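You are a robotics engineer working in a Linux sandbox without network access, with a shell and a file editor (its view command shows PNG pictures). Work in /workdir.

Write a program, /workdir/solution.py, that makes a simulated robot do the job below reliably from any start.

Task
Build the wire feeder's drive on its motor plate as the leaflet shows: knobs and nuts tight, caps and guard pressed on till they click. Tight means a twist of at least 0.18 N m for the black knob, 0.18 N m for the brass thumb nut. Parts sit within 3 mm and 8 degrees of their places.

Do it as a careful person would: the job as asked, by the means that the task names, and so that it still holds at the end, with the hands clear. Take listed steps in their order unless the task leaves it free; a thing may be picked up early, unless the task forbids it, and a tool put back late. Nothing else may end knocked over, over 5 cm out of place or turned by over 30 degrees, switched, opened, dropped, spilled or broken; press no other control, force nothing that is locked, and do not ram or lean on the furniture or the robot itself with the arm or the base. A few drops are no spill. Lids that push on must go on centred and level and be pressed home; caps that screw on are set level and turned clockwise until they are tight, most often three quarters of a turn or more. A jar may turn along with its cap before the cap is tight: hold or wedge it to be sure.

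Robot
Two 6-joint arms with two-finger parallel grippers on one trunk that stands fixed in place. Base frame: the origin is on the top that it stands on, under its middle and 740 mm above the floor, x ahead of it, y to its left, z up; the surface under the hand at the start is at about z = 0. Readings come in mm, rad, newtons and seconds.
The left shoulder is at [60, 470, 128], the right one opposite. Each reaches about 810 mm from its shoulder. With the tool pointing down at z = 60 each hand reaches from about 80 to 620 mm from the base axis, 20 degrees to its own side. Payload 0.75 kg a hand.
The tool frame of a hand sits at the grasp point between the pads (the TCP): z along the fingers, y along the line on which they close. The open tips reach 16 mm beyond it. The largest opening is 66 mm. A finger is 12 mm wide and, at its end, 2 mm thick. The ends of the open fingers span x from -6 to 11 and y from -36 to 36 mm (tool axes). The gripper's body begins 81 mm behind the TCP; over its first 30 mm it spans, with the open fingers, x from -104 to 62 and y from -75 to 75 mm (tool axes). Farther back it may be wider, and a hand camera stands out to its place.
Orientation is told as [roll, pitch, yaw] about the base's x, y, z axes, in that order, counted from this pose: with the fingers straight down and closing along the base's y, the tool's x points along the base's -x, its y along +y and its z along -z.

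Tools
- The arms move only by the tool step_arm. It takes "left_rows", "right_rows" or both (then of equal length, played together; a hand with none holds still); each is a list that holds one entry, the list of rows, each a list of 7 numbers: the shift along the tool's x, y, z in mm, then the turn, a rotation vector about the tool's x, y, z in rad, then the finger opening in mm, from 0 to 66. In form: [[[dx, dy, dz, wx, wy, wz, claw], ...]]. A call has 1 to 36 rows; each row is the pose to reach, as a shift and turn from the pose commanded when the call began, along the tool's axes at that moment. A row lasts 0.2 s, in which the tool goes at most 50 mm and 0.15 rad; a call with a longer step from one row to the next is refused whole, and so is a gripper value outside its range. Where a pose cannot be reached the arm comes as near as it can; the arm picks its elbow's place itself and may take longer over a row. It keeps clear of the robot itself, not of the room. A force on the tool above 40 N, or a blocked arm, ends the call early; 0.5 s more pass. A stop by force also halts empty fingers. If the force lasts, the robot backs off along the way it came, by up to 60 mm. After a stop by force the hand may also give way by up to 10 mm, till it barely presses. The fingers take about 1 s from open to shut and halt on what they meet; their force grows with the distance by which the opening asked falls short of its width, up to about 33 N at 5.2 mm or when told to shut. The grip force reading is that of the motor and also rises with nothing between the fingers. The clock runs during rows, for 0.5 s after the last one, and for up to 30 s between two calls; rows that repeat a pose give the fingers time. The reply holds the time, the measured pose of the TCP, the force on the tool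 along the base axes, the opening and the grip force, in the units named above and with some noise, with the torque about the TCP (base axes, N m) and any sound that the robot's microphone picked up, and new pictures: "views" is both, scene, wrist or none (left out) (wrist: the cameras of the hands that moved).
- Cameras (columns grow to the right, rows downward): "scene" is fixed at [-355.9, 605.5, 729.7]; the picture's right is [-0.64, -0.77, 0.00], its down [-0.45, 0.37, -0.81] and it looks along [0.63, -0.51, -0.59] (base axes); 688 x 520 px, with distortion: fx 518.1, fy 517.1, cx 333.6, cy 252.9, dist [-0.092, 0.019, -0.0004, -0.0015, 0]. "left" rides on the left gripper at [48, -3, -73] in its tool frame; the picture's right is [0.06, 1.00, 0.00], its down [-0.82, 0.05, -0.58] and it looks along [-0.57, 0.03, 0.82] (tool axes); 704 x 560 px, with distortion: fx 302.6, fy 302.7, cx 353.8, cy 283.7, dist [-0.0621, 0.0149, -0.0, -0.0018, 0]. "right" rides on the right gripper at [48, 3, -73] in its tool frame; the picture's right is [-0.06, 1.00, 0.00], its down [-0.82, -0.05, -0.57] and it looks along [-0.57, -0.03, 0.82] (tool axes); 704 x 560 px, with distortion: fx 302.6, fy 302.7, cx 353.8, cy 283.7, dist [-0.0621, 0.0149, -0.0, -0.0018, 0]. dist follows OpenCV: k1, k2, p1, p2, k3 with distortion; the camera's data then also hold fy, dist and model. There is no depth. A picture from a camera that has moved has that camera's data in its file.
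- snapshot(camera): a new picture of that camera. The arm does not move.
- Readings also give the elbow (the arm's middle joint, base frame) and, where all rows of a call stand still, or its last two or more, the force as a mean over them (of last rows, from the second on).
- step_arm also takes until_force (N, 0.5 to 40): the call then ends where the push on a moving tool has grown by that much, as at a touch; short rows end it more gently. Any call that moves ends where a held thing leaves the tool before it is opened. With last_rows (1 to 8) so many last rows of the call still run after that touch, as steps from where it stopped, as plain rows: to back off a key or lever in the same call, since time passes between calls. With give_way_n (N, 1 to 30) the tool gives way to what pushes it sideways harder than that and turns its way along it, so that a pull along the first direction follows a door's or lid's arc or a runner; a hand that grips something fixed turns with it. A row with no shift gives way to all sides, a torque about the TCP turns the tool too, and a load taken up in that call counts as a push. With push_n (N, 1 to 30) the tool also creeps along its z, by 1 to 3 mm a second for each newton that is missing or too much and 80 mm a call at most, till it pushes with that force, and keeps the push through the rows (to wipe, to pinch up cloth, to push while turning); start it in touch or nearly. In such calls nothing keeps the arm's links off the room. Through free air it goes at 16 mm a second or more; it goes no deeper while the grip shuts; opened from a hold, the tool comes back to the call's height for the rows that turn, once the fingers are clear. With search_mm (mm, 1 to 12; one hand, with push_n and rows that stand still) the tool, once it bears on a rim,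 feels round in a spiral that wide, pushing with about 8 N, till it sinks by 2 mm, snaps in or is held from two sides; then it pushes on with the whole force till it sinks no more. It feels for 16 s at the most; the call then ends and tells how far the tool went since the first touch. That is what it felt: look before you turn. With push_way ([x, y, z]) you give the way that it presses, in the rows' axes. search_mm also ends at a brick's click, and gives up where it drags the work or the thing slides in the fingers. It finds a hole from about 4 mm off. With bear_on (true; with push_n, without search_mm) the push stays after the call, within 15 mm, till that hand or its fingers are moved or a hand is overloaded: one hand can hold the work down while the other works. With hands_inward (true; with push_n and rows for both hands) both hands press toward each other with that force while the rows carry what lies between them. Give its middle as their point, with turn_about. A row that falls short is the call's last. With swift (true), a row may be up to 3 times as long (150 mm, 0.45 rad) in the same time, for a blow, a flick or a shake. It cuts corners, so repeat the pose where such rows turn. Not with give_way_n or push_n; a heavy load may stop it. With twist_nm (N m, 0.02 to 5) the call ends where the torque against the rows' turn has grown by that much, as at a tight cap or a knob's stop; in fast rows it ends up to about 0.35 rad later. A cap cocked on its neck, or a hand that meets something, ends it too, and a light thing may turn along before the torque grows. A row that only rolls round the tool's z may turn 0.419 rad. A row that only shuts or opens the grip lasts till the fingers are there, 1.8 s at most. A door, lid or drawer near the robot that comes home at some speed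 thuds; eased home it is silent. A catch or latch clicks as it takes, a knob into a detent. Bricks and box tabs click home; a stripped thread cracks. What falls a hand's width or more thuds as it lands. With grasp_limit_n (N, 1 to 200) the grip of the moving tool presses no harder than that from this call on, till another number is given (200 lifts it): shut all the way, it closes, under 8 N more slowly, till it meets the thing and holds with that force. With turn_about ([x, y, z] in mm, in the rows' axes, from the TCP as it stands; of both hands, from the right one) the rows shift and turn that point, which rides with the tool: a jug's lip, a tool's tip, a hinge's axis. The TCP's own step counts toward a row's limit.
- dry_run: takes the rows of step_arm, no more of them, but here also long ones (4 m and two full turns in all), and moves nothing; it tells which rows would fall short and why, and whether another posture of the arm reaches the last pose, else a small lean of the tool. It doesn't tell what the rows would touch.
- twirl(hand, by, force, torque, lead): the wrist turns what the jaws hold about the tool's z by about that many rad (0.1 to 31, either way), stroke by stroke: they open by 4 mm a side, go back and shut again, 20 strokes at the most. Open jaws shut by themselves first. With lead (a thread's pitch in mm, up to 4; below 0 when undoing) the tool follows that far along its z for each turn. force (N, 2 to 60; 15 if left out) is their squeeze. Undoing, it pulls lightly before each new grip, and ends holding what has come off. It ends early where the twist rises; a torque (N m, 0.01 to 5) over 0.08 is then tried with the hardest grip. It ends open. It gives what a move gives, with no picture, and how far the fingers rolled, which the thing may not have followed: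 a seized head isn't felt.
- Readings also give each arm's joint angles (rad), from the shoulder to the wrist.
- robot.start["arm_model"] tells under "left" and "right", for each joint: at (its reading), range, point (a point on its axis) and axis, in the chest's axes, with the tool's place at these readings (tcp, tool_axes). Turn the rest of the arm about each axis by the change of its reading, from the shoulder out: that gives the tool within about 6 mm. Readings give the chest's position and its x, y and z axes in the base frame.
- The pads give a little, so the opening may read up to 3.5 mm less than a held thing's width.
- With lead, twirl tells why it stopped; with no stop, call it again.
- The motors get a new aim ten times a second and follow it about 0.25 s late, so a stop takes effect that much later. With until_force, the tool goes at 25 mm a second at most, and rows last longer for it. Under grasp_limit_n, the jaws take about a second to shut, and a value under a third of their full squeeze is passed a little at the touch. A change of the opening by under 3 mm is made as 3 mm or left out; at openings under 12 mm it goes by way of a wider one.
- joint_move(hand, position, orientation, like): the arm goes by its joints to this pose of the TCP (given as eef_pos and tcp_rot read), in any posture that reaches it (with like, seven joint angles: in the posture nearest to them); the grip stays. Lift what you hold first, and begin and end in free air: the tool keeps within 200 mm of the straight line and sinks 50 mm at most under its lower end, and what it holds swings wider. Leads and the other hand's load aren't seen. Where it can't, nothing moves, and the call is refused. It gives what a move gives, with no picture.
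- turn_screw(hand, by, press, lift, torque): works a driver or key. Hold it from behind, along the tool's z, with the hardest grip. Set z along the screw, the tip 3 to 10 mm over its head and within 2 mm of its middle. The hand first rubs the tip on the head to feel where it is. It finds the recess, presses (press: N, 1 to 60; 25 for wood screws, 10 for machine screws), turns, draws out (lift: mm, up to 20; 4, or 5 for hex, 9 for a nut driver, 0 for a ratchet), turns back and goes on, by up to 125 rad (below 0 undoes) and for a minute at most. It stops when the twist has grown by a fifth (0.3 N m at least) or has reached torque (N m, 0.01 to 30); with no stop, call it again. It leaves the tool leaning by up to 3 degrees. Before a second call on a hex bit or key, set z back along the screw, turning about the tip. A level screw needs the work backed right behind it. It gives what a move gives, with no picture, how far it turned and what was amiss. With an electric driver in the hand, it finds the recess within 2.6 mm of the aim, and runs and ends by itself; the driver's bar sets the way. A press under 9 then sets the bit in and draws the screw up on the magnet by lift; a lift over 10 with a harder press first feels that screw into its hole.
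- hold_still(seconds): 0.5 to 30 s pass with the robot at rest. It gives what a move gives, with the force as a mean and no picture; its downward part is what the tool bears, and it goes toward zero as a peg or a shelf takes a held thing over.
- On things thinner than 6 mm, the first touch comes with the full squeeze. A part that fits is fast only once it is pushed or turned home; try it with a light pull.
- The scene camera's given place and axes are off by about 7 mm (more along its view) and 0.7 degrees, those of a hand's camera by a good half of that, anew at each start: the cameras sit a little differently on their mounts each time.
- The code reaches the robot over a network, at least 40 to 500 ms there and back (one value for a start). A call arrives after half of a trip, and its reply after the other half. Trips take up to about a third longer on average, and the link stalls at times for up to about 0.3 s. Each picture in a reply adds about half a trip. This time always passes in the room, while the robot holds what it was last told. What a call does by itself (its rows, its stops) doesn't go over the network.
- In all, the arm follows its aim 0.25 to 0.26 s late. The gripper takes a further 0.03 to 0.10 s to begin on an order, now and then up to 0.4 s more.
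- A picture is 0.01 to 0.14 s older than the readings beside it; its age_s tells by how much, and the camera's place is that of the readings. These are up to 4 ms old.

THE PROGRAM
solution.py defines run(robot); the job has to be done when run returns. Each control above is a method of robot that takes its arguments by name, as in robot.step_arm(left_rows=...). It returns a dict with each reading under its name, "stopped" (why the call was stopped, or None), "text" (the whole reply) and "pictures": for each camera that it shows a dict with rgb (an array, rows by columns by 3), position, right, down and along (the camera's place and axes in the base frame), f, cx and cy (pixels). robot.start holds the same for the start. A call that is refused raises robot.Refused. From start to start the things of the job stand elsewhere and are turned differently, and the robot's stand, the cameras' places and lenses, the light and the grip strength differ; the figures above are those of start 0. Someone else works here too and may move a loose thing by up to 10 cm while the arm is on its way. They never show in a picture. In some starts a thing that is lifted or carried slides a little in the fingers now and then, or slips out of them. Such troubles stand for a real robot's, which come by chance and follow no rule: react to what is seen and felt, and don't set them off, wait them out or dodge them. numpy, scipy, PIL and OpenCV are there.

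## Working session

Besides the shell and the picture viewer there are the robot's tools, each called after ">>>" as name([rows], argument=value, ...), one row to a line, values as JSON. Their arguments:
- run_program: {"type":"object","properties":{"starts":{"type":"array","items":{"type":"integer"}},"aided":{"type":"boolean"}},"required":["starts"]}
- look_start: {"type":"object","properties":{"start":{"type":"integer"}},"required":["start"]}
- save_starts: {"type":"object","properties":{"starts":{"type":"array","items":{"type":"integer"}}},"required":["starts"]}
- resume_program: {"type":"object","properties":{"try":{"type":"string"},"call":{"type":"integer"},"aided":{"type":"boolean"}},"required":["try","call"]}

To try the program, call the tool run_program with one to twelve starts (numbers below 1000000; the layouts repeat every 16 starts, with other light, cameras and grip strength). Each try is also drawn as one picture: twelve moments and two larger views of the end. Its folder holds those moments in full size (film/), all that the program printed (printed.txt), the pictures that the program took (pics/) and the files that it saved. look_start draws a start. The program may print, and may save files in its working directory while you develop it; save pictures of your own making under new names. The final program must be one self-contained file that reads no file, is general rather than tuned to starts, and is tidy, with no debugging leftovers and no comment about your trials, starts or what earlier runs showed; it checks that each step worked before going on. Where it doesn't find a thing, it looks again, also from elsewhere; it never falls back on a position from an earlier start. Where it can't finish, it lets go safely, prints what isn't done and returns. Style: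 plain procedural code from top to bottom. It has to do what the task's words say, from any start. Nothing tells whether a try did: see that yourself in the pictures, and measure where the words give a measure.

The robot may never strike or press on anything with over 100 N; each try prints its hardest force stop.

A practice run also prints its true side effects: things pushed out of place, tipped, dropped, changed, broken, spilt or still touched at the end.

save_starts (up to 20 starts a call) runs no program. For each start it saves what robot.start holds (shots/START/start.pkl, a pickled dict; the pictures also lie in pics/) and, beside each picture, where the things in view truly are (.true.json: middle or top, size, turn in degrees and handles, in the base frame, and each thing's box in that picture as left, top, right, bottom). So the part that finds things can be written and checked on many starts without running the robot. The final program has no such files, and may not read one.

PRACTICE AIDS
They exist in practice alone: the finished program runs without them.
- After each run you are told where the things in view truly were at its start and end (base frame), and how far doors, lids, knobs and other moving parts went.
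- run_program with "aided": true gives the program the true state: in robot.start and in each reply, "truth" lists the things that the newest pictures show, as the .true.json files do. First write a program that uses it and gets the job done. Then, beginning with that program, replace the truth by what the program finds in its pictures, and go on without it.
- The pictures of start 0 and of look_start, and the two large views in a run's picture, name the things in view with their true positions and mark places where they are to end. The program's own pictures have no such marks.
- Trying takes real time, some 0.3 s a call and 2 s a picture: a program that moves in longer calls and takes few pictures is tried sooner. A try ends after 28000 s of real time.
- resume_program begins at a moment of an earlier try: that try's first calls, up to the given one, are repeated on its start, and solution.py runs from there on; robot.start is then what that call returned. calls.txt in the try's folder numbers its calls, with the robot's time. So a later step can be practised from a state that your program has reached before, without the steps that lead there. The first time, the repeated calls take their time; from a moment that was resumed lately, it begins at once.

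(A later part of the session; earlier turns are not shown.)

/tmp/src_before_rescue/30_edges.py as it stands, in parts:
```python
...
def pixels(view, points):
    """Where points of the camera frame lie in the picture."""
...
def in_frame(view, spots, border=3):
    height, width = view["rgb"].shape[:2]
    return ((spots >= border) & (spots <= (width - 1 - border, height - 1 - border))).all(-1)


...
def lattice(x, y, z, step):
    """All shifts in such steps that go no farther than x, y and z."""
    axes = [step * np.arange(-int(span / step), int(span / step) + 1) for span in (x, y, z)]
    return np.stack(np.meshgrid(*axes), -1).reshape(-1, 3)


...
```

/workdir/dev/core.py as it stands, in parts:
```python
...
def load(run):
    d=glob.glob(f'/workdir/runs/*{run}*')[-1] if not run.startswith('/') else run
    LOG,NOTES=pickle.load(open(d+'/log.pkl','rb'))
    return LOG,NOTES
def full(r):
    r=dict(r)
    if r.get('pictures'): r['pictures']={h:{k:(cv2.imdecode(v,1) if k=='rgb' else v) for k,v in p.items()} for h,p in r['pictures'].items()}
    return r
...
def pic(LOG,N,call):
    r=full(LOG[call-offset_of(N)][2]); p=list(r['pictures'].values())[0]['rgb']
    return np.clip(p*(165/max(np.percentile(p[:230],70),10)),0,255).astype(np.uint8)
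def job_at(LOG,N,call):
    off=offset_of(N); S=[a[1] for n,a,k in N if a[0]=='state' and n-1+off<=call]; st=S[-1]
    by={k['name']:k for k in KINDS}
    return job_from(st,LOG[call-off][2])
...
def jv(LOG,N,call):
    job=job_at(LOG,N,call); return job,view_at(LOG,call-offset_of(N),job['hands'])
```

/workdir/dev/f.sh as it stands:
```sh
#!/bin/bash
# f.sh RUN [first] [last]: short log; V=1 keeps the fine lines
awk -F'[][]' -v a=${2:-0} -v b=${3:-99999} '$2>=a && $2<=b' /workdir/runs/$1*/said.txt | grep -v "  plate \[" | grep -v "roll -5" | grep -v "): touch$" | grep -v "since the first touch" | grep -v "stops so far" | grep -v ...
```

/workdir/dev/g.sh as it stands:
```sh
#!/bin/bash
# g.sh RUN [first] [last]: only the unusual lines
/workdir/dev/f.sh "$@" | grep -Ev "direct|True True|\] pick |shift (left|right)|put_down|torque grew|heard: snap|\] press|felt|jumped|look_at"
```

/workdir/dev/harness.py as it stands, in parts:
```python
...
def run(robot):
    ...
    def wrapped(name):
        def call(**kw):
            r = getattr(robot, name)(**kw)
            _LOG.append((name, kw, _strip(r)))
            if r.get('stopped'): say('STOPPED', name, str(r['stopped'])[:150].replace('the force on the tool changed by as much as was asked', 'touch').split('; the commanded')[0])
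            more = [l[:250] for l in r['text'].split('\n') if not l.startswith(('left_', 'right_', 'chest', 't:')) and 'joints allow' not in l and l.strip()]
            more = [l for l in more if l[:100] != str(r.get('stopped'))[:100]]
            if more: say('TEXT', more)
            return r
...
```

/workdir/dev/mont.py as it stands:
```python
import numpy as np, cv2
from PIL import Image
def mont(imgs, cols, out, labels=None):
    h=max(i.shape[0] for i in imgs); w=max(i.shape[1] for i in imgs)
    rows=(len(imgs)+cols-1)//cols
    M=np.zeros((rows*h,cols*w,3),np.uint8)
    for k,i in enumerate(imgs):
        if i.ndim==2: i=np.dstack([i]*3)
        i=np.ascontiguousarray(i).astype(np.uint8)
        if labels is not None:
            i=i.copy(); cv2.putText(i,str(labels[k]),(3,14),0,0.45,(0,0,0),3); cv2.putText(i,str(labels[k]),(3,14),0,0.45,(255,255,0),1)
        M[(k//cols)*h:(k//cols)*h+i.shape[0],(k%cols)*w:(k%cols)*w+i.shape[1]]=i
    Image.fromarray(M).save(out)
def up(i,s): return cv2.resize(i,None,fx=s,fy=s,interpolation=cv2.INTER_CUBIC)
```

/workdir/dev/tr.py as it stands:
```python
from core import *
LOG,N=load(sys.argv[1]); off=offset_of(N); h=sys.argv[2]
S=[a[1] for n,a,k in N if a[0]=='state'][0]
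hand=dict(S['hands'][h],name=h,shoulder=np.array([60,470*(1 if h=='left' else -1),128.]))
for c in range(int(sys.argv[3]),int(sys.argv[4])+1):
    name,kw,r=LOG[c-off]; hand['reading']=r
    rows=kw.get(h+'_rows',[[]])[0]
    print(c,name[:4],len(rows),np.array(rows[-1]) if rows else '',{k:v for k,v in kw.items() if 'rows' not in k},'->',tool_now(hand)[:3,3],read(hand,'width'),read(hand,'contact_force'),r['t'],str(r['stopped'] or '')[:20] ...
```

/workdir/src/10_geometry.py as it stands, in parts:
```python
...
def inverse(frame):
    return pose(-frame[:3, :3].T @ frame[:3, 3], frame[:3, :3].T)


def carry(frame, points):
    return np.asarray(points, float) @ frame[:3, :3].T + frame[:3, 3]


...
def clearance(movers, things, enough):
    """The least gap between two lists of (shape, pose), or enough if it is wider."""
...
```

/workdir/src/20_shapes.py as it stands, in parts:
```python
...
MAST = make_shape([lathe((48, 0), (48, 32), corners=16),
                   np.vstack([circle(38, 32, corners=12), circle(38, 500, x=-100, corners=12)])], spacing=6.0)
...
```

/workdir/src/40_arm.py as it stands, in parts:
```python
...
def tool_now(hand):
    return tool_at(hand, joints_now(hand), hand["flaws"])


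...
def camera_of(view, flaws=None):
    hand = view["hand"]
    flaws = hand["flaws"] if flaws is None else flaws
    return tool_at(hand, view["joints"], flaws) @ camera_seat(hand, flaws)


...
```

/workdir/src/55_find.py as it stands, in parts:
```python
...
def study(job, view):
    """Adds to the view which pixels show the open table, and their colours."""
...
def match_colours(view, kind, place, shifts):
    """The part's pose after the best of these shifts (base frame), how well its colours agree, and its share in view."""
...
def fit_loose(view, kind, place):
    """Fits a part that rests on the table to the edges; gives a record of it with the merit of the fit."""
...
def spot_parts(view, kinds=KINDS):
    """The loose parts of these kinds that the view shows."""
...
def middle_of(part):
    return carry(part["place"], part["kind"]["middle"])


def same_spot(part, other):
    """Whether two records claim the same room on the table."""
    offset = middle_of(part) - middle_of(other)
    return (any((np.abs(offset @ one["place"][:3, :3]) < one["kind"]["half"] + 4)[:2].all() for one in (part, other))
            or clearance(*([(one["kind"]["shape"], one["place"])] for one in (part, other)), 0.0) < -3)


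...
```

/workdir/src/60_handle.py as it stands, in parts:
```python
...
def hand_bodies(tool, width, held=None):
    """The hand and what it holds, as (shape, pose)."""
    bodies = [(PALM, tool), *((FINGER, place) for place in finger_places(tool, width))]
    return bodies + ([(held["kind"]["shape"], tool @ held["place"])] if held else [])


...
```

```bash
cd /workdir/dev; sed -i "s/'chest', 't:'))/'chest', 't:', 'stops so far'))/" harness.py; sed -i "/TEXT \['stops so far[^']*'\]/d; s/, 'stops so far[^']*'//" ../runs/029*/said.txt
W=150 ./f.sh 029_start32 100 140; python3 tr.py 029_start32 left 131 135 | cut -c1-200; echo; python3 tr.py 029_start39 right 622 630 | cut -c1-200;  python3 tr.py 029_start39 right 694 697 | cut -c1-200; echo; python3 tr.py 029_start43 left 490 495 | cut -c1-200; grep -h "^t: " /dev/null; sed -n 1,69p ../src/20_shapes.py | grep -n -A8 "MAST\|^PALM\|^LIMB"
```

```text
[102] STOP left hand: the held thing left the tool
[102] not inserted
[102] LOST white gear [259.3 69.5 120.4 ]
[102] search white gear [259.3 69.5 60. ]
[109] stray white gear [261.2 70. 59.6] [4, 0.4, 0.4, 0.8, 4, 0.4, 0.4, 0.8, 4, 0.4, 0.4, 0.8]
[111] direct left -0.2 -0.6
[113] pick brass pinion left [466.4 466.8 9.7] [[467.6, 468.0, 10.5], 0.8]
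[132] mounted? brass pinion True True
[133] STOP left hand: the force on the tool passed its limit at 46 N the readings are from after the stop hand on the robot's body; the c
[134] look_at left [-127.0 149.4 13.6] []
[134] shift right
[137] pick black middle guide right [150.9 -107.6 13.9] [[153.7, -107.8, 12.7], 1.1]
131 step 6 [ -3.12  -2.57 -54.    -0.02  -0.03   0.01  21.2 ] {} -> [242.31  98.53 122.99] 20.7 [0.0, -0.3, -1.7] 347.5  
132 step 1 [ 0.   0.   0.   0.   0.   0.  21.2] {'views': 'wrist'} -> [242.41  98.42 123.29] 20.7 [0.2, 0.1, -1.2] 348.2  
133 step 36 [ -10.81 -383.62 -139.3     0.03    0.1     0.39   66.  ] {} -> [-52.32 127.97 293.86] 65.6 [5.1, 14.7, -2.3] 358.1 stopped in row 36 (l 
134 step 1 [ 0.  0.  0.  0.  0.  0. 66.] {'views': 'wrist'} -> [-52.22 128.17 293.87] 65.6 [5.6, 13.3, -1.6] 358.9  
135 step 36 [402.29 265.28 105.95   0.11  -0.15  -1.9   66.  ] {} -> [327.49 445.24 192.8 ] 65.6 [0.9, 0.1, 0.7] 369.4  

622 step 7 [-0.38  2.09 -0.94 -0.   -0.    0.    0.  ] {} -> [295.63 -31.51 109.69] 16.9 [0.2, 0.3, 1.4] 1667.3  
623 step 7 [0.77 1.47 1.39 0.   0.01 0.   0.  ] {} -> [294.31 -30.01 109.28] 16.9 [0.5, 1.7, 2.0] 1669.3  
624 step 9 [-0.1   0.69 20.02 -0.    0.   -0.    0.  ] {'until_force': 7.0} -> [295.22 -30.74  93.71] 16.9 [-0.2, -1.3, 4.1] 1671.4 stopped in row 8 (ri 
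625 step 1 [0. 0. 0. 0. 0. 0. 0.] {'views': 'wrist'} -> [295.22 -30.74  93.81] 16.9 [0.2, -1.1, 2.2] 1672.2  
626 step 8 [0. 0. 0. 0. 0. 0. 0.] {'push_n': 24.0} -> [295.95 -30.47  90.86] 16.9 [-4.9, -8.9, 21.7] 1674.8  snap
627 step 7 [0. 0. 0. 0. 0. 0. 0.] {'give_way_n': 1.0} -> [296.05 -30.37  90.56] 16.9 [-4.1, -9.5, 23.2] 1676.7  
628 step 1 [ 0.  0.  0.  0.  0.  0. 25.] {} -> [296.46 -28.88  87.97] 20.0 [-0.2, -0.1, -0.8] 1677.6 stopped in row 1 (ri 
629 step 7 [ -1.01  -1.92 -62.33  -0.02  -0.03   0.    25.  ] {} -> [295.5  -30.97 138.47] 25.1 [-0.1, 0.7, -1.9] 1679.6  
630 step 1 [ 0.  0.  0.  0.  0.  0. 25.] {'views': 'wrist'} -> [295.5  -30.96 138.97] 25.1 [0.5, 1.0, -2.2] 1680.4  
694 step 8 [0. 0. 0. 0. 0. 0. 0.] {'push_n': 24.0} -> [225.54   3.55  95.89] 12.7 [-4.8, -12.3, 23.2] 1870.3  snap
695 step 7 [0. 0. 0. 0. 0. 0. 0.] {'give_way_n': 1.0} -> [225.54   3.55  95.89] 12.7 [-4.8, -12.8, 23.7] 1872.3  
696 step 1 [ 0.   0.   0.   0.   0.   0.  31.9] {} -> [227.36   4.35  91.3 ] 31.8 [-0.1, -0.1, -0.1] 1873.1 stopped in row 1 (ri 
697 step 7 [ -1.17   1.2  -64.51   0.02  -0.04   0.    31.9 ] {} -> [223.85   1.63 142.02] 31.4 [0.3, 0.9, -2.3] 1875.1  

490 step 9 [-0.78  0.43 18.34 -0.   -0.   -0.    0.  ] {'until_force': 7.0} -> [295.08 128.12  93.75] 16.9 [-1.3, 0.8, 3.3] 1354.4 stopped in row 8 (le 
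491 step 1 [0. 0. 0. 0. 0. 0. 0.] {'views': 'wrist'} -> [295.08 128.12  93.85] 16.9 [-1.4, 2.1, 0.3] 1355.3  
492 step 8 [0. 0. 0. 0. 0. 0. 0.] {'push_n': 24.0} -> [296.43 127.94  90.05] 16.9 [-4.5, 8.3, 22.2] 1358.3  snap
493 step 7 [0. 0. 0. 0. 0. 0. 0.] {'give_way_n': 1.0} -> [296.52 127.84  89.95] 16.9 [-4.8, 8.4, 22.2] 1360.5  
494 step 1 [ 0.  0.  0.  0.  0.  0. 25.] {} -> [296.69 127.01  88.16] 19.8 [1.3, -0.8, 1.2] 1361.5 stopped in row 1 (le 
495 step 6 [ -0.7   -0.29 -56.4    0.02  -0.03  -0.    25.  ] {} -> [296.79 128.06 134.95] 25.1 [0.7, -0.4, -1.8] 1363.5  
62:MAST = make_shape([lathe((48, 0), (48, 32), corners=16),
63-                   np.vstack([circle(38, 32, corners=12), circle(38, 500, x=-100, corners=12)])], spacing=6.0)
64-STAND = make_shape([carry(flat(0, 0, 0, np.pi / 8), lathe((116, 0), (116, 10), corners=8)),
65-                    lathe((88, 10), (88, 165), corners=12), block((-200, 0), (-50, 50), (0, 70))], spacing=6.0)
66:LIMB = make_shape([lathe((48, -40), (48, 345), corners=8)], spacing=20.0)
67-FINGER = make_shape(finger_solids(), spacing=3.0)
68:PALM = make_shape([block((-36, 36), (-75, 75), (-81, -115)), block((-104, -30), (-32, 32), (-92, -155)),
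69-                   block((30, 66), (-20, 20), (-59, -115)), lathe((45, -115), (45, -230), corners=12)], spacing=8.0)
```

```bash
cd /workdir/dev; cat ../src/55_find.py; sed -n 1,62p ../src/20_shapes.py
```

```text
# ---------------------------------------------------------------- finding the leaflet and the loose parts

def fixtures(job):
    """All that stands on the table but the loose parts, as (shape, pose)."""
    things = [(MAST, np.eye(4)), (PLATE, job["plate"])]
    things += [(STAND, flat(*hand["shoulder"][:2])) for hand in job["hands"].values()]
    things += [(part["kind"]["shape"], job["plate"] @ part["place"]) for part in job["mounted"]]
    return things + ([] if job["leaflet"] is None else [(LEAFLET, job["leaflet"])])


def limbs(job, looker):
    """The arms as they stand, but for the hand that looks, as (shape, pose)."""
    things = []
    for hand in job["hands"].values():
        tool = tool_now(hand)
        things += arm_bodies(hand, joints_now(hand))
        if hand is not looker:
            things += [(PALM, tool), *((FINGER, place) for place in finger_places(tool, OPEN))]
        if hand["held"]:
            things.append((hand["held"]["kind"]["shape"], tool @ hand["held"]["place"]))
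    return things


def study(job, view):
    """Adds to the view which pixels show the open table, and their colours."""
    view["camera"] = camera_of(view)
    back = inverse(view["camera"])
    view["blockers"] = fingers_in(view, 2.0) + [(shape, back @ place, 2.5) for shape, place in
                                                fixtures(job) + (view.get("limbs") or limbs(job, view["hand"]))]
    view["free"] = ~hidden_pixels(view, view["blockers"])
    view["tints"] = tints(view, view["free"])
    view["shares"] = colour_shares(view["tints"], view["free"])
    return view


def spot_leaflet(views):
    """The pose behind the plate at which the leaflet agrees best with all these views, or None."""
    def fit(view, place, reaches):
        seen = inverse(camera_of(view)) @ place
        seen, support, _ = fit_shape(view, LEAFLET, seen, [10, 10, 2, .005, .005, .03], reaches, fingers_in(view, 3.0))
        return flat(*(camera_of(view) @ seen)[:2, 3], 0, yaw_of(camera_of(view) @ seen)), support

    places = []
    for view in sorted(views, key=lambda view: -camera_of(view)[0, 2])[:2]:
        camera = camera_of(view)
        for y in np.arange(-240, 241, 80):
            tries = [shift_shape(view, LEAFLET, inverse(camera) @ flat(540, y, 0, yaw), lattice(90, 42, 0, 6),
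                                 fingers_in(view, 3.0), 3.0) for yaw in np.arange(-0.3, 0.31, 0.03)]
            places.append(fit(view, camera @ max(tries, key=lambda found: found[1])[0], (6, 4, 3, 2))[0])
    supports = [sorted(fit(view, place, (6, 4, 2))[1] for view in views) for place in places]
    best = np.argmax(np.sum(supports, 1))
    return places[best] if supports[best][-1] > 0.45 else None


def silhouette(view, kind, place):
    """Pixels spread over the part (camera frame) and over a ring round it, with the colour due there or 'ring'."""
    coats = sorted(kind["solids"], key=lambda solid: -np.linalg.norm(carry(place, solid[0].mean(0))))
    coats += kind["coats"] if inverse(place)[2, 3] > kind["height"] else ()
    outlines = [pixels(view, carry(place, corners)) for corners, _ in coats]
    spots = np.vstack(outlines)
    step = np.sqrt(np.prod(np.ptp(spots, axis=0)) / 900)
    corner = spots.min(0) - 5 * step
    canvas = np.zeros((np.ptp(spots, axis=0)[::-1] / step + 11).astype(int), np.uint8)
    names = ["ring", *dict.fromkeys(colour for _, colour in coats)]
    for outline, (_, colour) in zip(outlines, coats):
        hull = cv2.convexHull(np.round(16 * (outline - corner) / step).astype(np.int32))
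        cv2.fillConvexPoly(canvas, hull, names.index(colour), shift=4)
    gap = cv2.distanceTransform((canvas == 0).astype(np.uint8), cv2.DIST_L2, 3)
    masks = [(gap > 0.9) & (gap < 4.1)] + [canvas == number for number in range(1, len(names))]
    return {name: corner + step * np.argwhere(mask)[::2, ::-1] for name, mask in zip(names, masks)}


def match_colours(view, kind, place, shifts):
    """The part's pose after the best of these shifts (base frame), how well its colours agree, and its share in view."""
    back = inverse(view["camera"])
    spots, middle = silhouette(view, kind, back @ place), carry(place, kind["middle"])
    moves = pixels(view, carry(back, middle + shifts)) - pixels(view, carry(back, middle))

    def total(image, name):
        return cv2.remap(image, *np.float32(spots[name] + moves[:, None]).transpose(2, 0, 1), cv2.INTER_NEAREST).sum(1)

    colours = [name for name in spots if name != "ring" and len(spots[name])]
    agree = sum(total(view["shares"][name], name) for name in colours)
    shown = sum(total(view["free"].view(np.uint8), name) for name in colours)
    spill = total(view["shares"]["any"], "ring")
    area = sum(len(spots[name]) for name in colours)
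    scores = agree / (0.8 * shown + 0.2 * area + 1.5 * spill)
    best = scores.argmax()
    return pose(shifts[best]) @ place, scores[best], shown[best] / area


def main_colours(kind):
    return {colour for _, colour in (kind["solids"][0], *kind["coats"])}


def colour_peaks(view, kind):
    """The places on the table round which the picture shows much of this kind's colours."""
    grid = np.stack(np.meshgrid(np.arange(-120, 720, 4.0), np.arange(-680, 680, 4.0), 0.0), -1)[:, :, 0]
    seen = carry(inverse(view["camera"]), grid + (0, 0, kind["middle"][2]))
    spots = pixels(view, seen)
    near = in_frame(view, spots, 0) & (seen[..., 2] > 0.45 * np.linalg.norm(seen, axis=2))
    near &= np.linalg.norm(seen, axis=2) < 3 * view["camera"][2, 3]
    share = np.max([view["shares"][colour] for colour in main_colours(kind)], 0)
    heap = cv2.GaussianBlur(sample(cv2.blur(share, (3, 3)), spots) * near, (0, 0), kind["size"] / 16)
    wide = cv2.GaussianBlur(heap, (0, 0), kind["size"] / 6)
    peaks = grid[(heap == cv2.dilate(heap, np.ones((5, 5)))) & (heap > 0.12) & (heap > 1.5 * wide)]
    return peaks[(peaks[:, 0] < 675) & (np.abs(peaks[:, 1]) < 630)]


def fit_loose(view, kind, place):
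    """Fits a part that rests on the table to the edges; gives a record of it with the merit of the fit."""
    back = inverse(view["camera"])
    scale = view["f"] / np.linalg.norm(carry(back, place[:3, 3]))
    reaches = np.maximum(np.array([2.5, 2.0, 1.2, 0.8, 0.6]) * scale, 1.5)
    doubt = [4, 4, 1.5, .008, .008, 0.15 if kind["period"] else 0.001]
    seen, support, _ = fit_shape(view, kind["shape"], back @ place, doubt, reaches, view["blockers"])
    place, colour, shown = match_colours(view, kind, view["camera"] @ seen, np.zeros((1, 3)))
    return dict(kind=kind, place=place, merit=colour * (0.4 + support), colour=colour, support=support, shown=shown,
                clarity=shown ** 3 * scale)


def spot_parts(view, kinds=KINDS):
    """The loose parts of these kinds that the view shows."""
    found = []
    for kind in kinds:
        shifts = lattice(0.3 * kind["size"], 0.3 * kind["size"], 0, kind["size"] / 30)
        for peak in colour_peaks(view, kind):
            yaws = np.arange(0, kind["period"], np.radians(10)) if kind["period"] else [0.0]
            tries = [match_colours(view, kind, flat(*peak, yaw) @ pose(-kind["middle"] * (1, 1, 0)), shifts) for yaw in yaws]
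            tries.sort(key=lambda entry: -entry[1])
            other_way = [entry for entry in tries if abs(yaw_of(inverse(tries[0][0]) @ entry[0])) > 2]
            for place, colour, shown in tries[:1] + other_way[:kind["period"] > 4]:
                if colour > 0.4 and shown > 0.4:
                    found.append(fit_loose(view, kind, place))
    parts = []
    for part in sorted(found, key=lambda part: -part["merit"]):
        if part["merit"] > 0.4 and part["shown"] > 0.55 and not any(same_spot(part, other) for other in parts):
            parts.append(part)
    return parts


def middle_of(part):
    return carry(part["place"], part["kind"]["middle"])


def same_spot(part, other):
    """Whether two records claim the same room on the table."""
    offset = middle_of(part) - middle_of(other)
    return (any((np.abs(offset @ one["place"][:3, :3]) < one["kind"]["half"] + 4)[:2].all() for one in (part, other))
            or clearance(*([(one["kind"]["shape"], one["place"])] for one in (part, other)), 0.0) < -3)


def take_stock(job, view):
    """Brings the list of loose parts up to date with this view. Returns the parts that it shows."""
    found = spot_parts(study(job, view))
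    kept = []
    for part in job["loose"]:
        rivals = [other for other in found if same_spot(part, other)]
        seen = carry(inverse(view["camera"]), middle_of(part))
        if rivals:
            if part["clarity"] > 1.5 * max(other["clarity"] for other in rivals):
                kept.append(part)
        elif not in_frame(view, pixels(view, seen)) or not 0 < seen[2] < np.linalg.norm(seen) < 420:
            kept.append(part)
        else:
            _, colour, shown = match_colours(view, part["kind"], part["place"], lattice(8, 8, 0, 2))
            if shown < 0.9 or (colour > 0.4 and view["f"] / np.linalg.norm(seen) < part["clarity"]):
                kept.append(part)
    job["loose"] = kept + [part for part in found if not any(same_spot(part, other) for other in kept)]
    return found


STATIONS = ((260, 60, 270, 0, -0.75), (380, 290, 300, 0, -0.25), (260, 300, 310, 0, 0), (100, 270, 310, 0, 0.12))
OTHER_STATIONS = ((420, 120, 220, 0, -0.3), (230, 40, 200, -1.2, 0), (160, 200, 200, -1.5, -0.1), (330, 500, 230, 0, 0),
                  (470, 420, 220, 0, -0.3))


def survey(job, stations):
    """Yields pictures of the table, taken by each hand from these (x, y, z, yaw, pitch) on its own side."""
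    for hand in job["hands"].values():
        clear_way(job, hand)
        hand["claw"] = OPEN
        for x, y, z, yaw, pitch in stations:
            travel(job, hand, upright(x, y * hand["side"], z, yaw * hand["side"], pitch))
            yield dict(look(hand), limbs=limbs(job, hand))


# ---------------------------------------------------------------- the plate, the parts and the hand

PLATE_HEIGHT = 50.0
GEAR_POST, PINION_POST, ARM_POST = (-10.7, 32.1), (-29.8, 0.0), (42.05, 74.1)
STOP_PIN, GUARD_PIN, POCKET = (42.2, 26.5), (-36.0, 60.0), (7.95, 71.85)


def slab(half_x, half_y, radius, z):
    """The outline of a rectangle with round corners."""
    angles = np.radians(np.arange(0, 91, 15))
    corner = np.c_[half_x - radius * (1 - np.cos(angles)), half_y - radius * (1 - np.sin(angles))]
    outline = np.vstack([corner, (corner * (-1, 1))[::-1], -corner, (corner * (1, -1))[::-1]])
    return np.c_[outline, np.full(len(outline), float(z))]


def post(place, side, height, radius, tip):
    return lathe((radius, 0), (radius, height - 2.5), (tip, height), x=place[0], y=side * place[1], corners=16)


def plate_shape():
    """Origin in the middle of the top face, x toward the motor."""
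    solids = [np.vstack([slab(60.9, 98.9, 9.4, 0), slab(62, 100, 10.5, -1.1), slab(62, 100, 10.5, -8)]),
              post(PINION_POST, 1, 19.3, 4, 2.85)]
    for side in (1, -1):
        solids += [post(ARM_POST, side, 35.2, 4, 2.85), post(GEAR_POST, side, 33.3, 4, 2.85),
                   post(STOP_PIN, side, 8.3, 3, 1.5), post(GUARD_PIN, side, 12.4, 2.95, 1.7)]
        for y in (POCKET[1], 0, -POCKET[1]):
            solids += [block(side * np.array([7.25, 9.85]), (-4.4, 4.4), (0, 4.6)) + (POCKET[0], y, 0),
                       block((-3.9, 3.9), side * np.array([9.4, 12.0]), (0, 4.6)) + (POCKET[0], y, 0)]
    arrow = np.array([(55.7, 0.15, 0), (55.7, -22.3, 0), (59.65, -22.3, 0), (54.6, -35.25, 0),
                      (49.55, -22.3, 0), (53.45, -22.3, 0), (53.45, 0.15, 0)])
    motor = spout(-24, (25, 66), (25, 140), corners=16) + (0, -8, 0)
    foot = block((-70, 70), (-110, 110), (-PLATE_HEIGHT, 4 - PLATE_HEIGHT))
    return make_shape(solids, [arrow], [motor, foot, block((-58, 66), (-92, 92), (-46, -8.5))], spacing=2.0)


def leaflet_shape():
    """A tent of card. Origin in the middle of its front edge, x away from the robot."""
    tent = np.array([(x, y, z) for x, z in ((0, 3), (149.5, 262), (192, 0)) for y in (-210, 210)], float)
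    cells = [np.array([(0.5 * up - 0.3, y, 3 + 0.866 * up) for y, up in ((-half, low), (half, low), (half, high), (-half, high))])
             for half, low, high in ((202, 7, 269), (101, 7, 269), (202, 94, 182))]
    return make_shape([tent], cells, spacing=8.0)


def finger_solids():
    """The finger on the side of +y when shut: its tapering end, its knuckle and its root."""
    end = np.vstack([block((-3.2, 7.2), (0.2, 2.5), (16,)), block((18.4,), (4.1, 26.5), (-40,)),
                     block((-26.2,), (6.8, 33), (-56,))])
    knuckle = lathe((11.8, 4.6), (11.8, 26), x=14.4, y=-50.1, corners=16)[:, [0, 2, 1]]
    return end, knuckle, block((-30, 20), (4.5, 30), (-81, -48))


def both_fingers(solids, width):
    return [(solid + (0, width / 2, 0)) * (1, side, 1) for solid in solids for side in (1, -1)]


PLATE = plate_shape()
DECK, POSTS = (dict(PLATE, bodies=bodies) for bodies in (PLATE["bodies"][:1], PLATE["bodies"][1:-3]))
LEAFLET = leaflet_shape()
MAST = make_shape([lathe((48, 0), (48, 32), corners=16),
```

```bash
cd /workdir/dev; python3 - <<'E'
from core import *
LOG,N=load('029_start32')
print(LOG[133][2]['text'][:900])
job=job_at(LOG,N,134)
h=job['hands']['left']; T=tool_now(h); print(T)
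print(clearance(hand_bodies(T,66),[(MAST,np.eye(4))],60))
for p in job['loose']: print(p['kind']['name'], middle_of(p), round(p['merit'],2))
cv2.imwrite('/workdir/dev/pics/t.png', np.hstack([pic(LOG,N,134)[:520], full(LOG[0][2])['pictures']['scene']['rgb']])[:,:,::-1])
E
```

```text
t: 358.1
left_eef_pos: [-53.8, 137.9, 297.1]
left_tcp_rot: [-0.049, 0.059, -1.894]
left_contact_force: [5.1, 14.7, -2.3]
left_moment: [-1.46, 0.54, 0.06]
left_width: 65.6
left_grip_force: 0.1
left_joint angles: [1.874, 0.04, 0.0, 1.292, 0.051, 1.869, -0.007]
left_elbow: [39.1, 401.9, 425.0]
right_eef_pos: [317.7, -452.8, 197.1]
right_tcp_rot: [0.031, 0.038, -0.021]
right_contact_force: [1.6, 0.4, 0.0]
right_moment: [0.01, 0.0, 0.0]
right_width: 65.8
right_grip_force: 0.0
right_joint angles: [0.038, -0.302, 0.0, 1.991, 0.035, 1.489, 0.056]
right_elbow: [28.0, -470.9, 431.9]
left joints allow a turn about the tool's z of: [2.967, -2.967]
chest position: [-0.0, -0.0, 127.9]
chest axes: [[1.0, 0.0, 0.0], [0.0, 1.0, 0.0], [0.0, 0.0, 1.0]]
stops so far: 1, the hardest at 46 N
stopped in row 36 (left hand): the force on the tool passed its limit at 46 N (the readings are from after the stop) (h
[[  0.3    0.95   0.03 -52.22]
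 [  0.95  -0.3    0.03 128.17]
 [  0.04   0.02  -1.   293.87]
 [  0.     0.     0.     1.  ]]
-14.90501626439546
silver pressure roll [169.26 235.91   5.2 ] 0.79
blue inlet guide [438.33 143.91  12.81] 0.51
black knob [460.85 -25.41  13.17] 1.13
black knob [ 374.32 -112.96   13.26] 1.11
green pressure arm [ 495.77 -272.55   14.63] 0.75
orange gear guard [ 377.97 -288.13   17.57] 0.72
yellow drive roll [385.51 273.61   4.44] 0.92
brass thumb nut [ 266.71 -103.48    8.14] 1.04
red cap [451.87  76.62   7.4 ] 0.75
silver pressure roll [ 285.01 -212.32    5.31] 0.61
black knob [ 208.64 -111.67   14.03] 0.4
red cap [177.7  -40.7    6.43] 0.78
black middle guide [-127.04  149.42   13.64] 0.52
black middle guide [ 150.9  -107.69   13.96] 1.14
brass outlet guide [ 185.03 -347.22   13.78] 0.98
brass thumb nut [ 190.24 -372.11    9.2 ] 0.5
brass thumb nut [416.5  447.64  10.2 ] 0.8
green pressure arm [491.24 356.09  15.59] 0.53
```

View /workdir/dev/pics/t.png

```text
The path /workdir/dev/pics/t.png does not exist. Please provide a valid path.
```

```bash
cd /workdir/dev; ls -d ../pics pics 2>&1; W=170 ./g.sh 029_start45 | head -50; echo; for s in 41 42 38; do echo == $s; W=170 ./g.sh 029_start$s | head -24; done
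```

```text
ls: cannot access 'pics': No such file or directory
../pics
[64] [169.7 -52.1 50. 0. 0. 0. ] [0, 0, 0, 0, 0, 0, 0, 0, 0, 0, 0, 0]
[64] [0, 0, 0, 0, 0, 0, 0, 0, 0, 0, 0, 0]
[194] search yellow drive roll [80.0 -339.7 10. ]
[196] TEXT ["right hand out of reach, approached as far as the arm can: row 21 row 21: the arm would meet the robot's body; short by 22.0 mm and 0.0 rad"]
[202] TEXT ["right hand out of reach, approached as far as the arm can: row 16 row 16: the arm would meet the robot's body; short by 23.0 mm and 0.0 rad"]
[211] search yellow drive roll [60. -8. 10.]
[218] stray yellow drive roll [46.0 1.9 8.8] [89, 0.1, 0.5, 0.5, 66, 0.2, 0.2, 0.4, 66, 0.2, 0.3, 0.4]
[218] search yellow drive roll [260. -336. 10.]
[226] stray yellow drive roll [276.3 -321.8 8.3 ] [4, -0.2, 0.2, -0.1, 62, 0.0, 0.3, -0.1, 73, 0.1, 0.3, -0.1]
[233] search yellow drive roll [60. 4. 10.]
[239] stray yellow drive roll [51.2 13.6 13.8] [72, 0.4, 0.3, 0.6, 71, 0.4, 0.3, 0.6, 65, 0.3, 0.3, 0.5]
[239] rescue yellow drive roll -inf None
[239] search yellow drive roll [51.2 13.6 10. ]
[255] stray yellow drive roll [51.4 1.9 10.2 ] [40, 0.1, 0.4, 0.4, 80, 0.1, 0.4, 0.3, 38, 0.1, 0.3, 0.2]
[262] search yellow drive roll [52. 12. 10.]
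[269] stray yellow drive roll [40.2 7.7 18.3] [72, 0.1, 0.5, 0.3, 62, 0.2, 0.2, 0.3, 57, 0.1, 0.5, 0.3]
[269] search yellow drive roll [136. -96. 60.]
[278] stray yellow drive roll [161.1 -88.7 60.8] [4, -0.2, 0.2, -0.0, 3, -0.2, 0.2, -0.0, 2, -0.3, 0.2, -0.1]
[288] search yellow drive roll [256. -32. 10.]
[303] stray yellow drive roll [264.7 -36.9 11.9] [80, 0.1, 0.2, 0.2, 85, 0.1, 0.2, 0.2, 72, 0.1, 0.1, 0.1]
[303] search yellow drive roll [180. -4. 60.]
[310] stray yellow drive roll [159.2 -13.2 57.1] [6, 0.0, 0.0, 0.0, 57, 0.1, 0.0, -0.0, 58, 0.1, 0.0, -0.1]
[328] search yellow drive roll [452. -412. 10.]
[335] stray yellow drive roll [448.4 -417.5 12.1 ] [86, -0.4, 0.3, -0.2, 89, -0.4, 0.3, -0.3, 90, -0.4, 0.2, -0.4]
[335] search yellow drive roll [260. -316. 10.]
[343] stray yellow drive roll [264.2 -316.8 8.1] [66, 0.4, 0.4, 0.6, 67, 0.4, 0.2, 0.3, 75, 0.4, 0.2, 0.3]
[343] rescue yellow drive roll -inf None
[343] search yellow drive roll [264.2 -316.8 10. ]
[352] stray yellow drive roll [276.5 -329.0 1.9 ] [72, -0.0, 0.5, 0.0, 43, -0.0, 0.3, 0.0, 73, -0.0, 0.4, -0.1]
[358] search yellow drive roll [280. -92. 10.]
[367] stray yellow drive roll [275.3 -81.8 7.0] [56, 0.1, 0.3, 0.2, 82, 0.1, 0.1, 0.2, 54, 0.1, 0.2, 0.2]
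[367] search yellow drive roll [156. -120. 60.]
[374] stray yellow drive roll [138.1 -54.6 74.5] [78, -0.0, 0.3, 0.2, 79, -0.0, 0.3, 0.2, 82, -0.0, 0.3, 0.2]
[381] search yellow drive roll [280. -32. 10.]
[388] stray yellow drive roll [279.6 -37.3 5.7] [53, 0.4, 0.3, 0.5, 79, 0.3, 0.3, 0.5, 57, 0.4, 0.4, 0.5]
[388] search yellow drive roll [60. 12. 10.]
[395] stray yellow drive roll [52.4 10.1 16.7] [77, 0.3, 0.3, 0.7, 64, 0.3, 0.3, 0.5, 65, 0.3, 0.2, 0.5]
[395] rescue yellow drive roll -inf None
[395] search yellow drive roll [52.4 10.1 10. ]
[403] stray yellow drive roll [44.9 9.1 21.7] [85, 0.1, 0.3, 0.4, 79, 0.1, 0.2, 0.3, 61, 0.1, 0.2, 0.3]
[410] search yellow drive roll [136. -100. 60.]
[416] stray yellow drive roll [167.2 -99.4 57.5 ] [6, -0.1, 0.1, 0.0, 4, -0.4, 0.2, -0.1, 1, -0.4, 0.2, -0.2]
[416] search yellow drive roll [52. 20. 10.]
[425] stray yellow drive roll [38.2 7.9 -1.0] [4, 0.1, 0.2, 0.3, 85, 0.1, 0.2, 0.3, 64, 0.1, 0.2, 0.2]
[431] search yellow drive roll [280. -32. 10.]
[447] stray yellow drive roll [177.9 -97.2 38.6] [89, -0.0, 0.5, 0.0, 79, 0.0, 0.5, 0.0, 2, -0.0, 0.1, 0.0]
[447] search yellow drive roll [180. -8. 60.]
[454] stray yellow drive roll [161.8 -11.2 58.0] [10, 0.0, 0.9, 0.8, 85, 0.0, 0.2, 0.2, 78, 0.0, 0.1, 0.1]
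[454] rescue yellow drive roll -inf None
[454] search yellow drive roll [161.8 -11.2 60. ]

== 41
[61] [266.5 -98.7 50. 0. 0. -0. ] [0, 0, 0, 1, 0, 0, 0, 0, 0, 0, 0, 0]
[63] [0, 0, 0, 0, 0, 0, 0, 0, 0, 0, 0, 0]
[87] search white gear [387.5 345.9 10. ]
[94] stray white gear [377.3 395.7 13.2] [2, 0.5, 0.5, 1.1, 4, 0.6, 0.4, 1.1, 1, 0.5, 0.5, 1.1]
[489] search silver pressure roll [432. -44. 10.]
[496] stray silver pressure roll [434.7 -47.2 7.0] [0, 0.4, 0.8, 1.3, 2, 0.4, 0.8, 1.3, 2, 0.4, 0.6, 1.2]
== 42
[60] [268.7 98.5 50. 0. 0. -0.0] [0, 0, 0, 0, 0, 0, 0, 0, 0, 0, 0, 0]
[60] [0, 0, 0, 0, 0, 0, 0, 0, 0, 0, 0, 0]
[127] TEXT ["left hand out of reach, approached as far as the arm can: row 33 row 33: the arm would meet the robot's body; short by 6.0 mm and 0.07 rad"]
[128] TEXT ["left hand out of reach, approached as far as the arm can: row 4 row 4: the arm would meet the robot's body; short by 12.0 mm and 0.0 rad"]
[469] search silver pressure roll [252. 216. 10.]
[484] search silver pressure roll [364. 120. 10.]
[491] stray silver pressure roll [365.3 101.1 7.8 ] [5, 0.0, 0.4, 0.3, 66, 0.1, 0.2, 0.1, 76, 0.0, 0.3, 0.0]
[508] search silver pressure roll [276. -364. 10.]
[515] stray silver pressure roll [278.1 -363.3 6.7] [0, 0.6, 0.7, 1.5, 1, 0.6, 0.7, 1.5, 16, 0.6, 0.6, 1.2]
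== 38
[61] [266.1 100.5 50. 0. 0. -0. ] [0, 0, 0, 0, 0, 0, 0, 0, 0, 0, 0, 0]
[61] [0, 0, 0, 0, 0, 0, 0, 0, 0, 0, 0, 0]
[116] slid? [-3.2, 0.2, 0.7, -0.1, -17.6, -0.0] 0.5 SLID
[116] not inserted
[122] search brass pinion [142. 99.6 10. ]
[129] stray brass pinion [140.9 102.8 10.2] [0, 0.7, 0.6, 1.4, 12, 0.7, 0.4, 1.1, 14, 0.7, 0.3, 1.1]
[419] mounted? green pressure arm True False
[419] search green pressure arm [308.6 26.9 60. ]
[426] stray green pressure arm [299. 48.5 65.5] [0, 0.4, 0.6, 1.0, 0, 0.4, 0.6, 1.0, 0, 0.4, 0.6, 1.0]
[432] above [-0.7 -0.2 0.4] True
[446] slid? [-0.4, 0.1, -0.4, -0.8, 4.7, 1.7] 0.5 SLID
[574] TEXT ['right hand out of reach, approached as far as the arm can: row 1 row 1: the arm is stretched; short by 0.0 mm and 0.02 rad']
[715] STOP left hand: the held thing left the tool
[715] TEXT ['heard: thud']
[715] not inserted
[715] LOST orange gear guard [124.7 39.7 178.3]
[715] search orange gear guard [124.7 39.7 10. ]
[721] stray orange gear guard [119.3 40.6 18.8] [2, 0.6, 0.6, 1.4, 0, 0.6, 0.6, 1.4, 0, 0.6, 0.6, 1.4]
```

```bash
cd /workdir/dev; cat tru.py; python3 - <<'E'
from core import *
for run in ('029_start41','029_start42'):
    LOG,N=load(run)
    prev=None
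    for n,a,k in N:
        if a[0]=='state':
            cur=[(p['place'][:3,3].round().tolist(), round(p['merit'],2), round(p['clarity'],2)) for p in a[1]['loose'] if 'silver' in p['kind']]
            if cur!=prev: print(run,n,cur)
            prev=cur
E
ls ../runs/029_start41; cat ../runs/029_start41/printed.txt | cut -c1-300 | head
```

```text
from core import *
LOG,N=load(sys.argv[1]); off=offset_of(N)
for c in map(int,sys.argv[3].split(',')):
    print(c,[(t['centre'],t['yaw'],t['tilt']) for t in LOG[c-off][2].get('truth',[]) if sys.argv[2] in t['name']])
029_start41 64 [([321.0, -381.0, -0.0], 0.66, 0.63), ([436.0, -47.0, -0.0], 0.61, 1.4)]
029_start41 172 [([436.0, -47.0, -0.0], 0.61, 1.4), ([319.0, -377.0, -1.0], 0.6, 1.39)]
029_start41 236 [([319.0, -377.0, -1.0], 0.6, 1.39)]
029_start41 481 [([318.0, -378.0, 0.0], 0.71, 1.75)]
029_start41 525 [([318.0, -377.0, -2.0], 0.8, 1.72)]
029_start41 543 []
029_start42 61 [([432.0, 161.0, -1.0], 0.67, 0.68), ([278.0, -367.0, -0.0], 0.68, 0.66)]
029_start42 94 [([432.0, 161.0, -1.0], 0.67, 0.68)]
029_start42 110 [([430.0, 159.0, -1.0], 0.52, 1.07)]
029_start42 407 [([429.0, 160.0, -1.0], 0.5, 0.89)]
029_start42 540 [([278.0, -363.0, 1.0], 1.56, 9.0)]
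029_start42 577 []
calls.txt
film
film.png
log.pkl
pics
printed.txt
said.txt
solution.py
The drive is built.
cpu 173 | [87] search white gear [387.53 345.94  10.  ]; [489] search silver pressure roll [432. -44.  10.]
```

```bash
cd /workdir/dev; python3 - <<'E'
from core import *
for run,a,b,spot in (('029_start41',172,236,(436,-47)),('029_start42',61,94,(278,-367))):
    LOG,N=load(run)
    job0=job_at(LOG,N,a)
    part=min(job0['loose'],key=lambda p:np.linalg.norm(p['place'][:2,3]-spot))
    for c in range(a,b):
        if LOG[c][2].get('pictures') and c>0:
            job,view=jv(LOG,N,c)
            seen=carry(inverse(camera_of(view)),middle_of(part))
            if not in_frame(view,pixels(view,seen)) or seen[2]<0: continue
            study(job,view)
            _,col,sh=match_colours(view,part['kind'],part['place'],lattice(8,8,0,2))
            f=fit_loose(view,part['kind'],part['place'])
            print(run,c,np.linalg.norm(seen).round(),pixels(view,seen).round(),round(col,2),round(sh,2),round(f['support'],2),[ (p['kind']['name'],round(p['merit'],2)) for p in spot_parts(view) if same_spot(p,part)])
E
```

```text
029_start41 174 465.0 [220. 552.] 0.0 0.0 0.0 []
029_start41 197 233.0 [638. 201.] 0.5 1.0 0.78 [('silver pressure roll', 0.61)]
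029_start41 200 224.0 [648. 214.] 0.5 1.0 0.78 [('silver pressure roll', 0.63)]
029_start41 203 259.0 [585. 191.] 0.55 1.0 0.74 [('silver pressure roll', 0.65)]
029_start41 213 291.0 [162. 354.] 0.0 0.0 0.0 []
029_start41 216 283.0 [151. 362.] 0.0 0.0 0.0 []
029_start41 219 308.0 [178. 320.] 0.0 0.0 0.0 []
029_start41 221 174.0 [145. 178.] 0.5 1.0 0.77 []
029_start41 224 136.0 [ 54. 219.] 0.47 0.87 0.84 [('silver pressure roll', 0.56)]
029_start41 228 267.0 [ 81. 227.] 0.59 1.0 0.73 [('silver pressure roll', 0.65)]
029_start41 232 247.0 [ 39. 248.] 0.55 0.98 0.75 []
029_start41 235 277.0 [ 96. 210.] 0.58 1.0 0.71 [('silver pressure roll', 0.63)]
029_start42 71 570.0 [172. 479.] 0.0 0.0 0.0 []
029_start42 75 556.0 [157. 518.] 0.0 0.0 0.0 []
029_start42 78 568.0 [175. 475.] 0.0 0.0 0.0 []
029_start42 80 395.0 [407. 486.] 0.51 1.0 0.66 []
029_start42 83 383.0 [417. 537.] 0.42 0.91 0.61 []
029_start42 87 506.0 [190. 465.] 0.0 0.0 0.0 []
029_start42 90 493.0 [172. 505.] 0.0 0.0 0.0 []
029_start42 93 507.0 [191. 458.] 0.0 0.0 0.0 []
```

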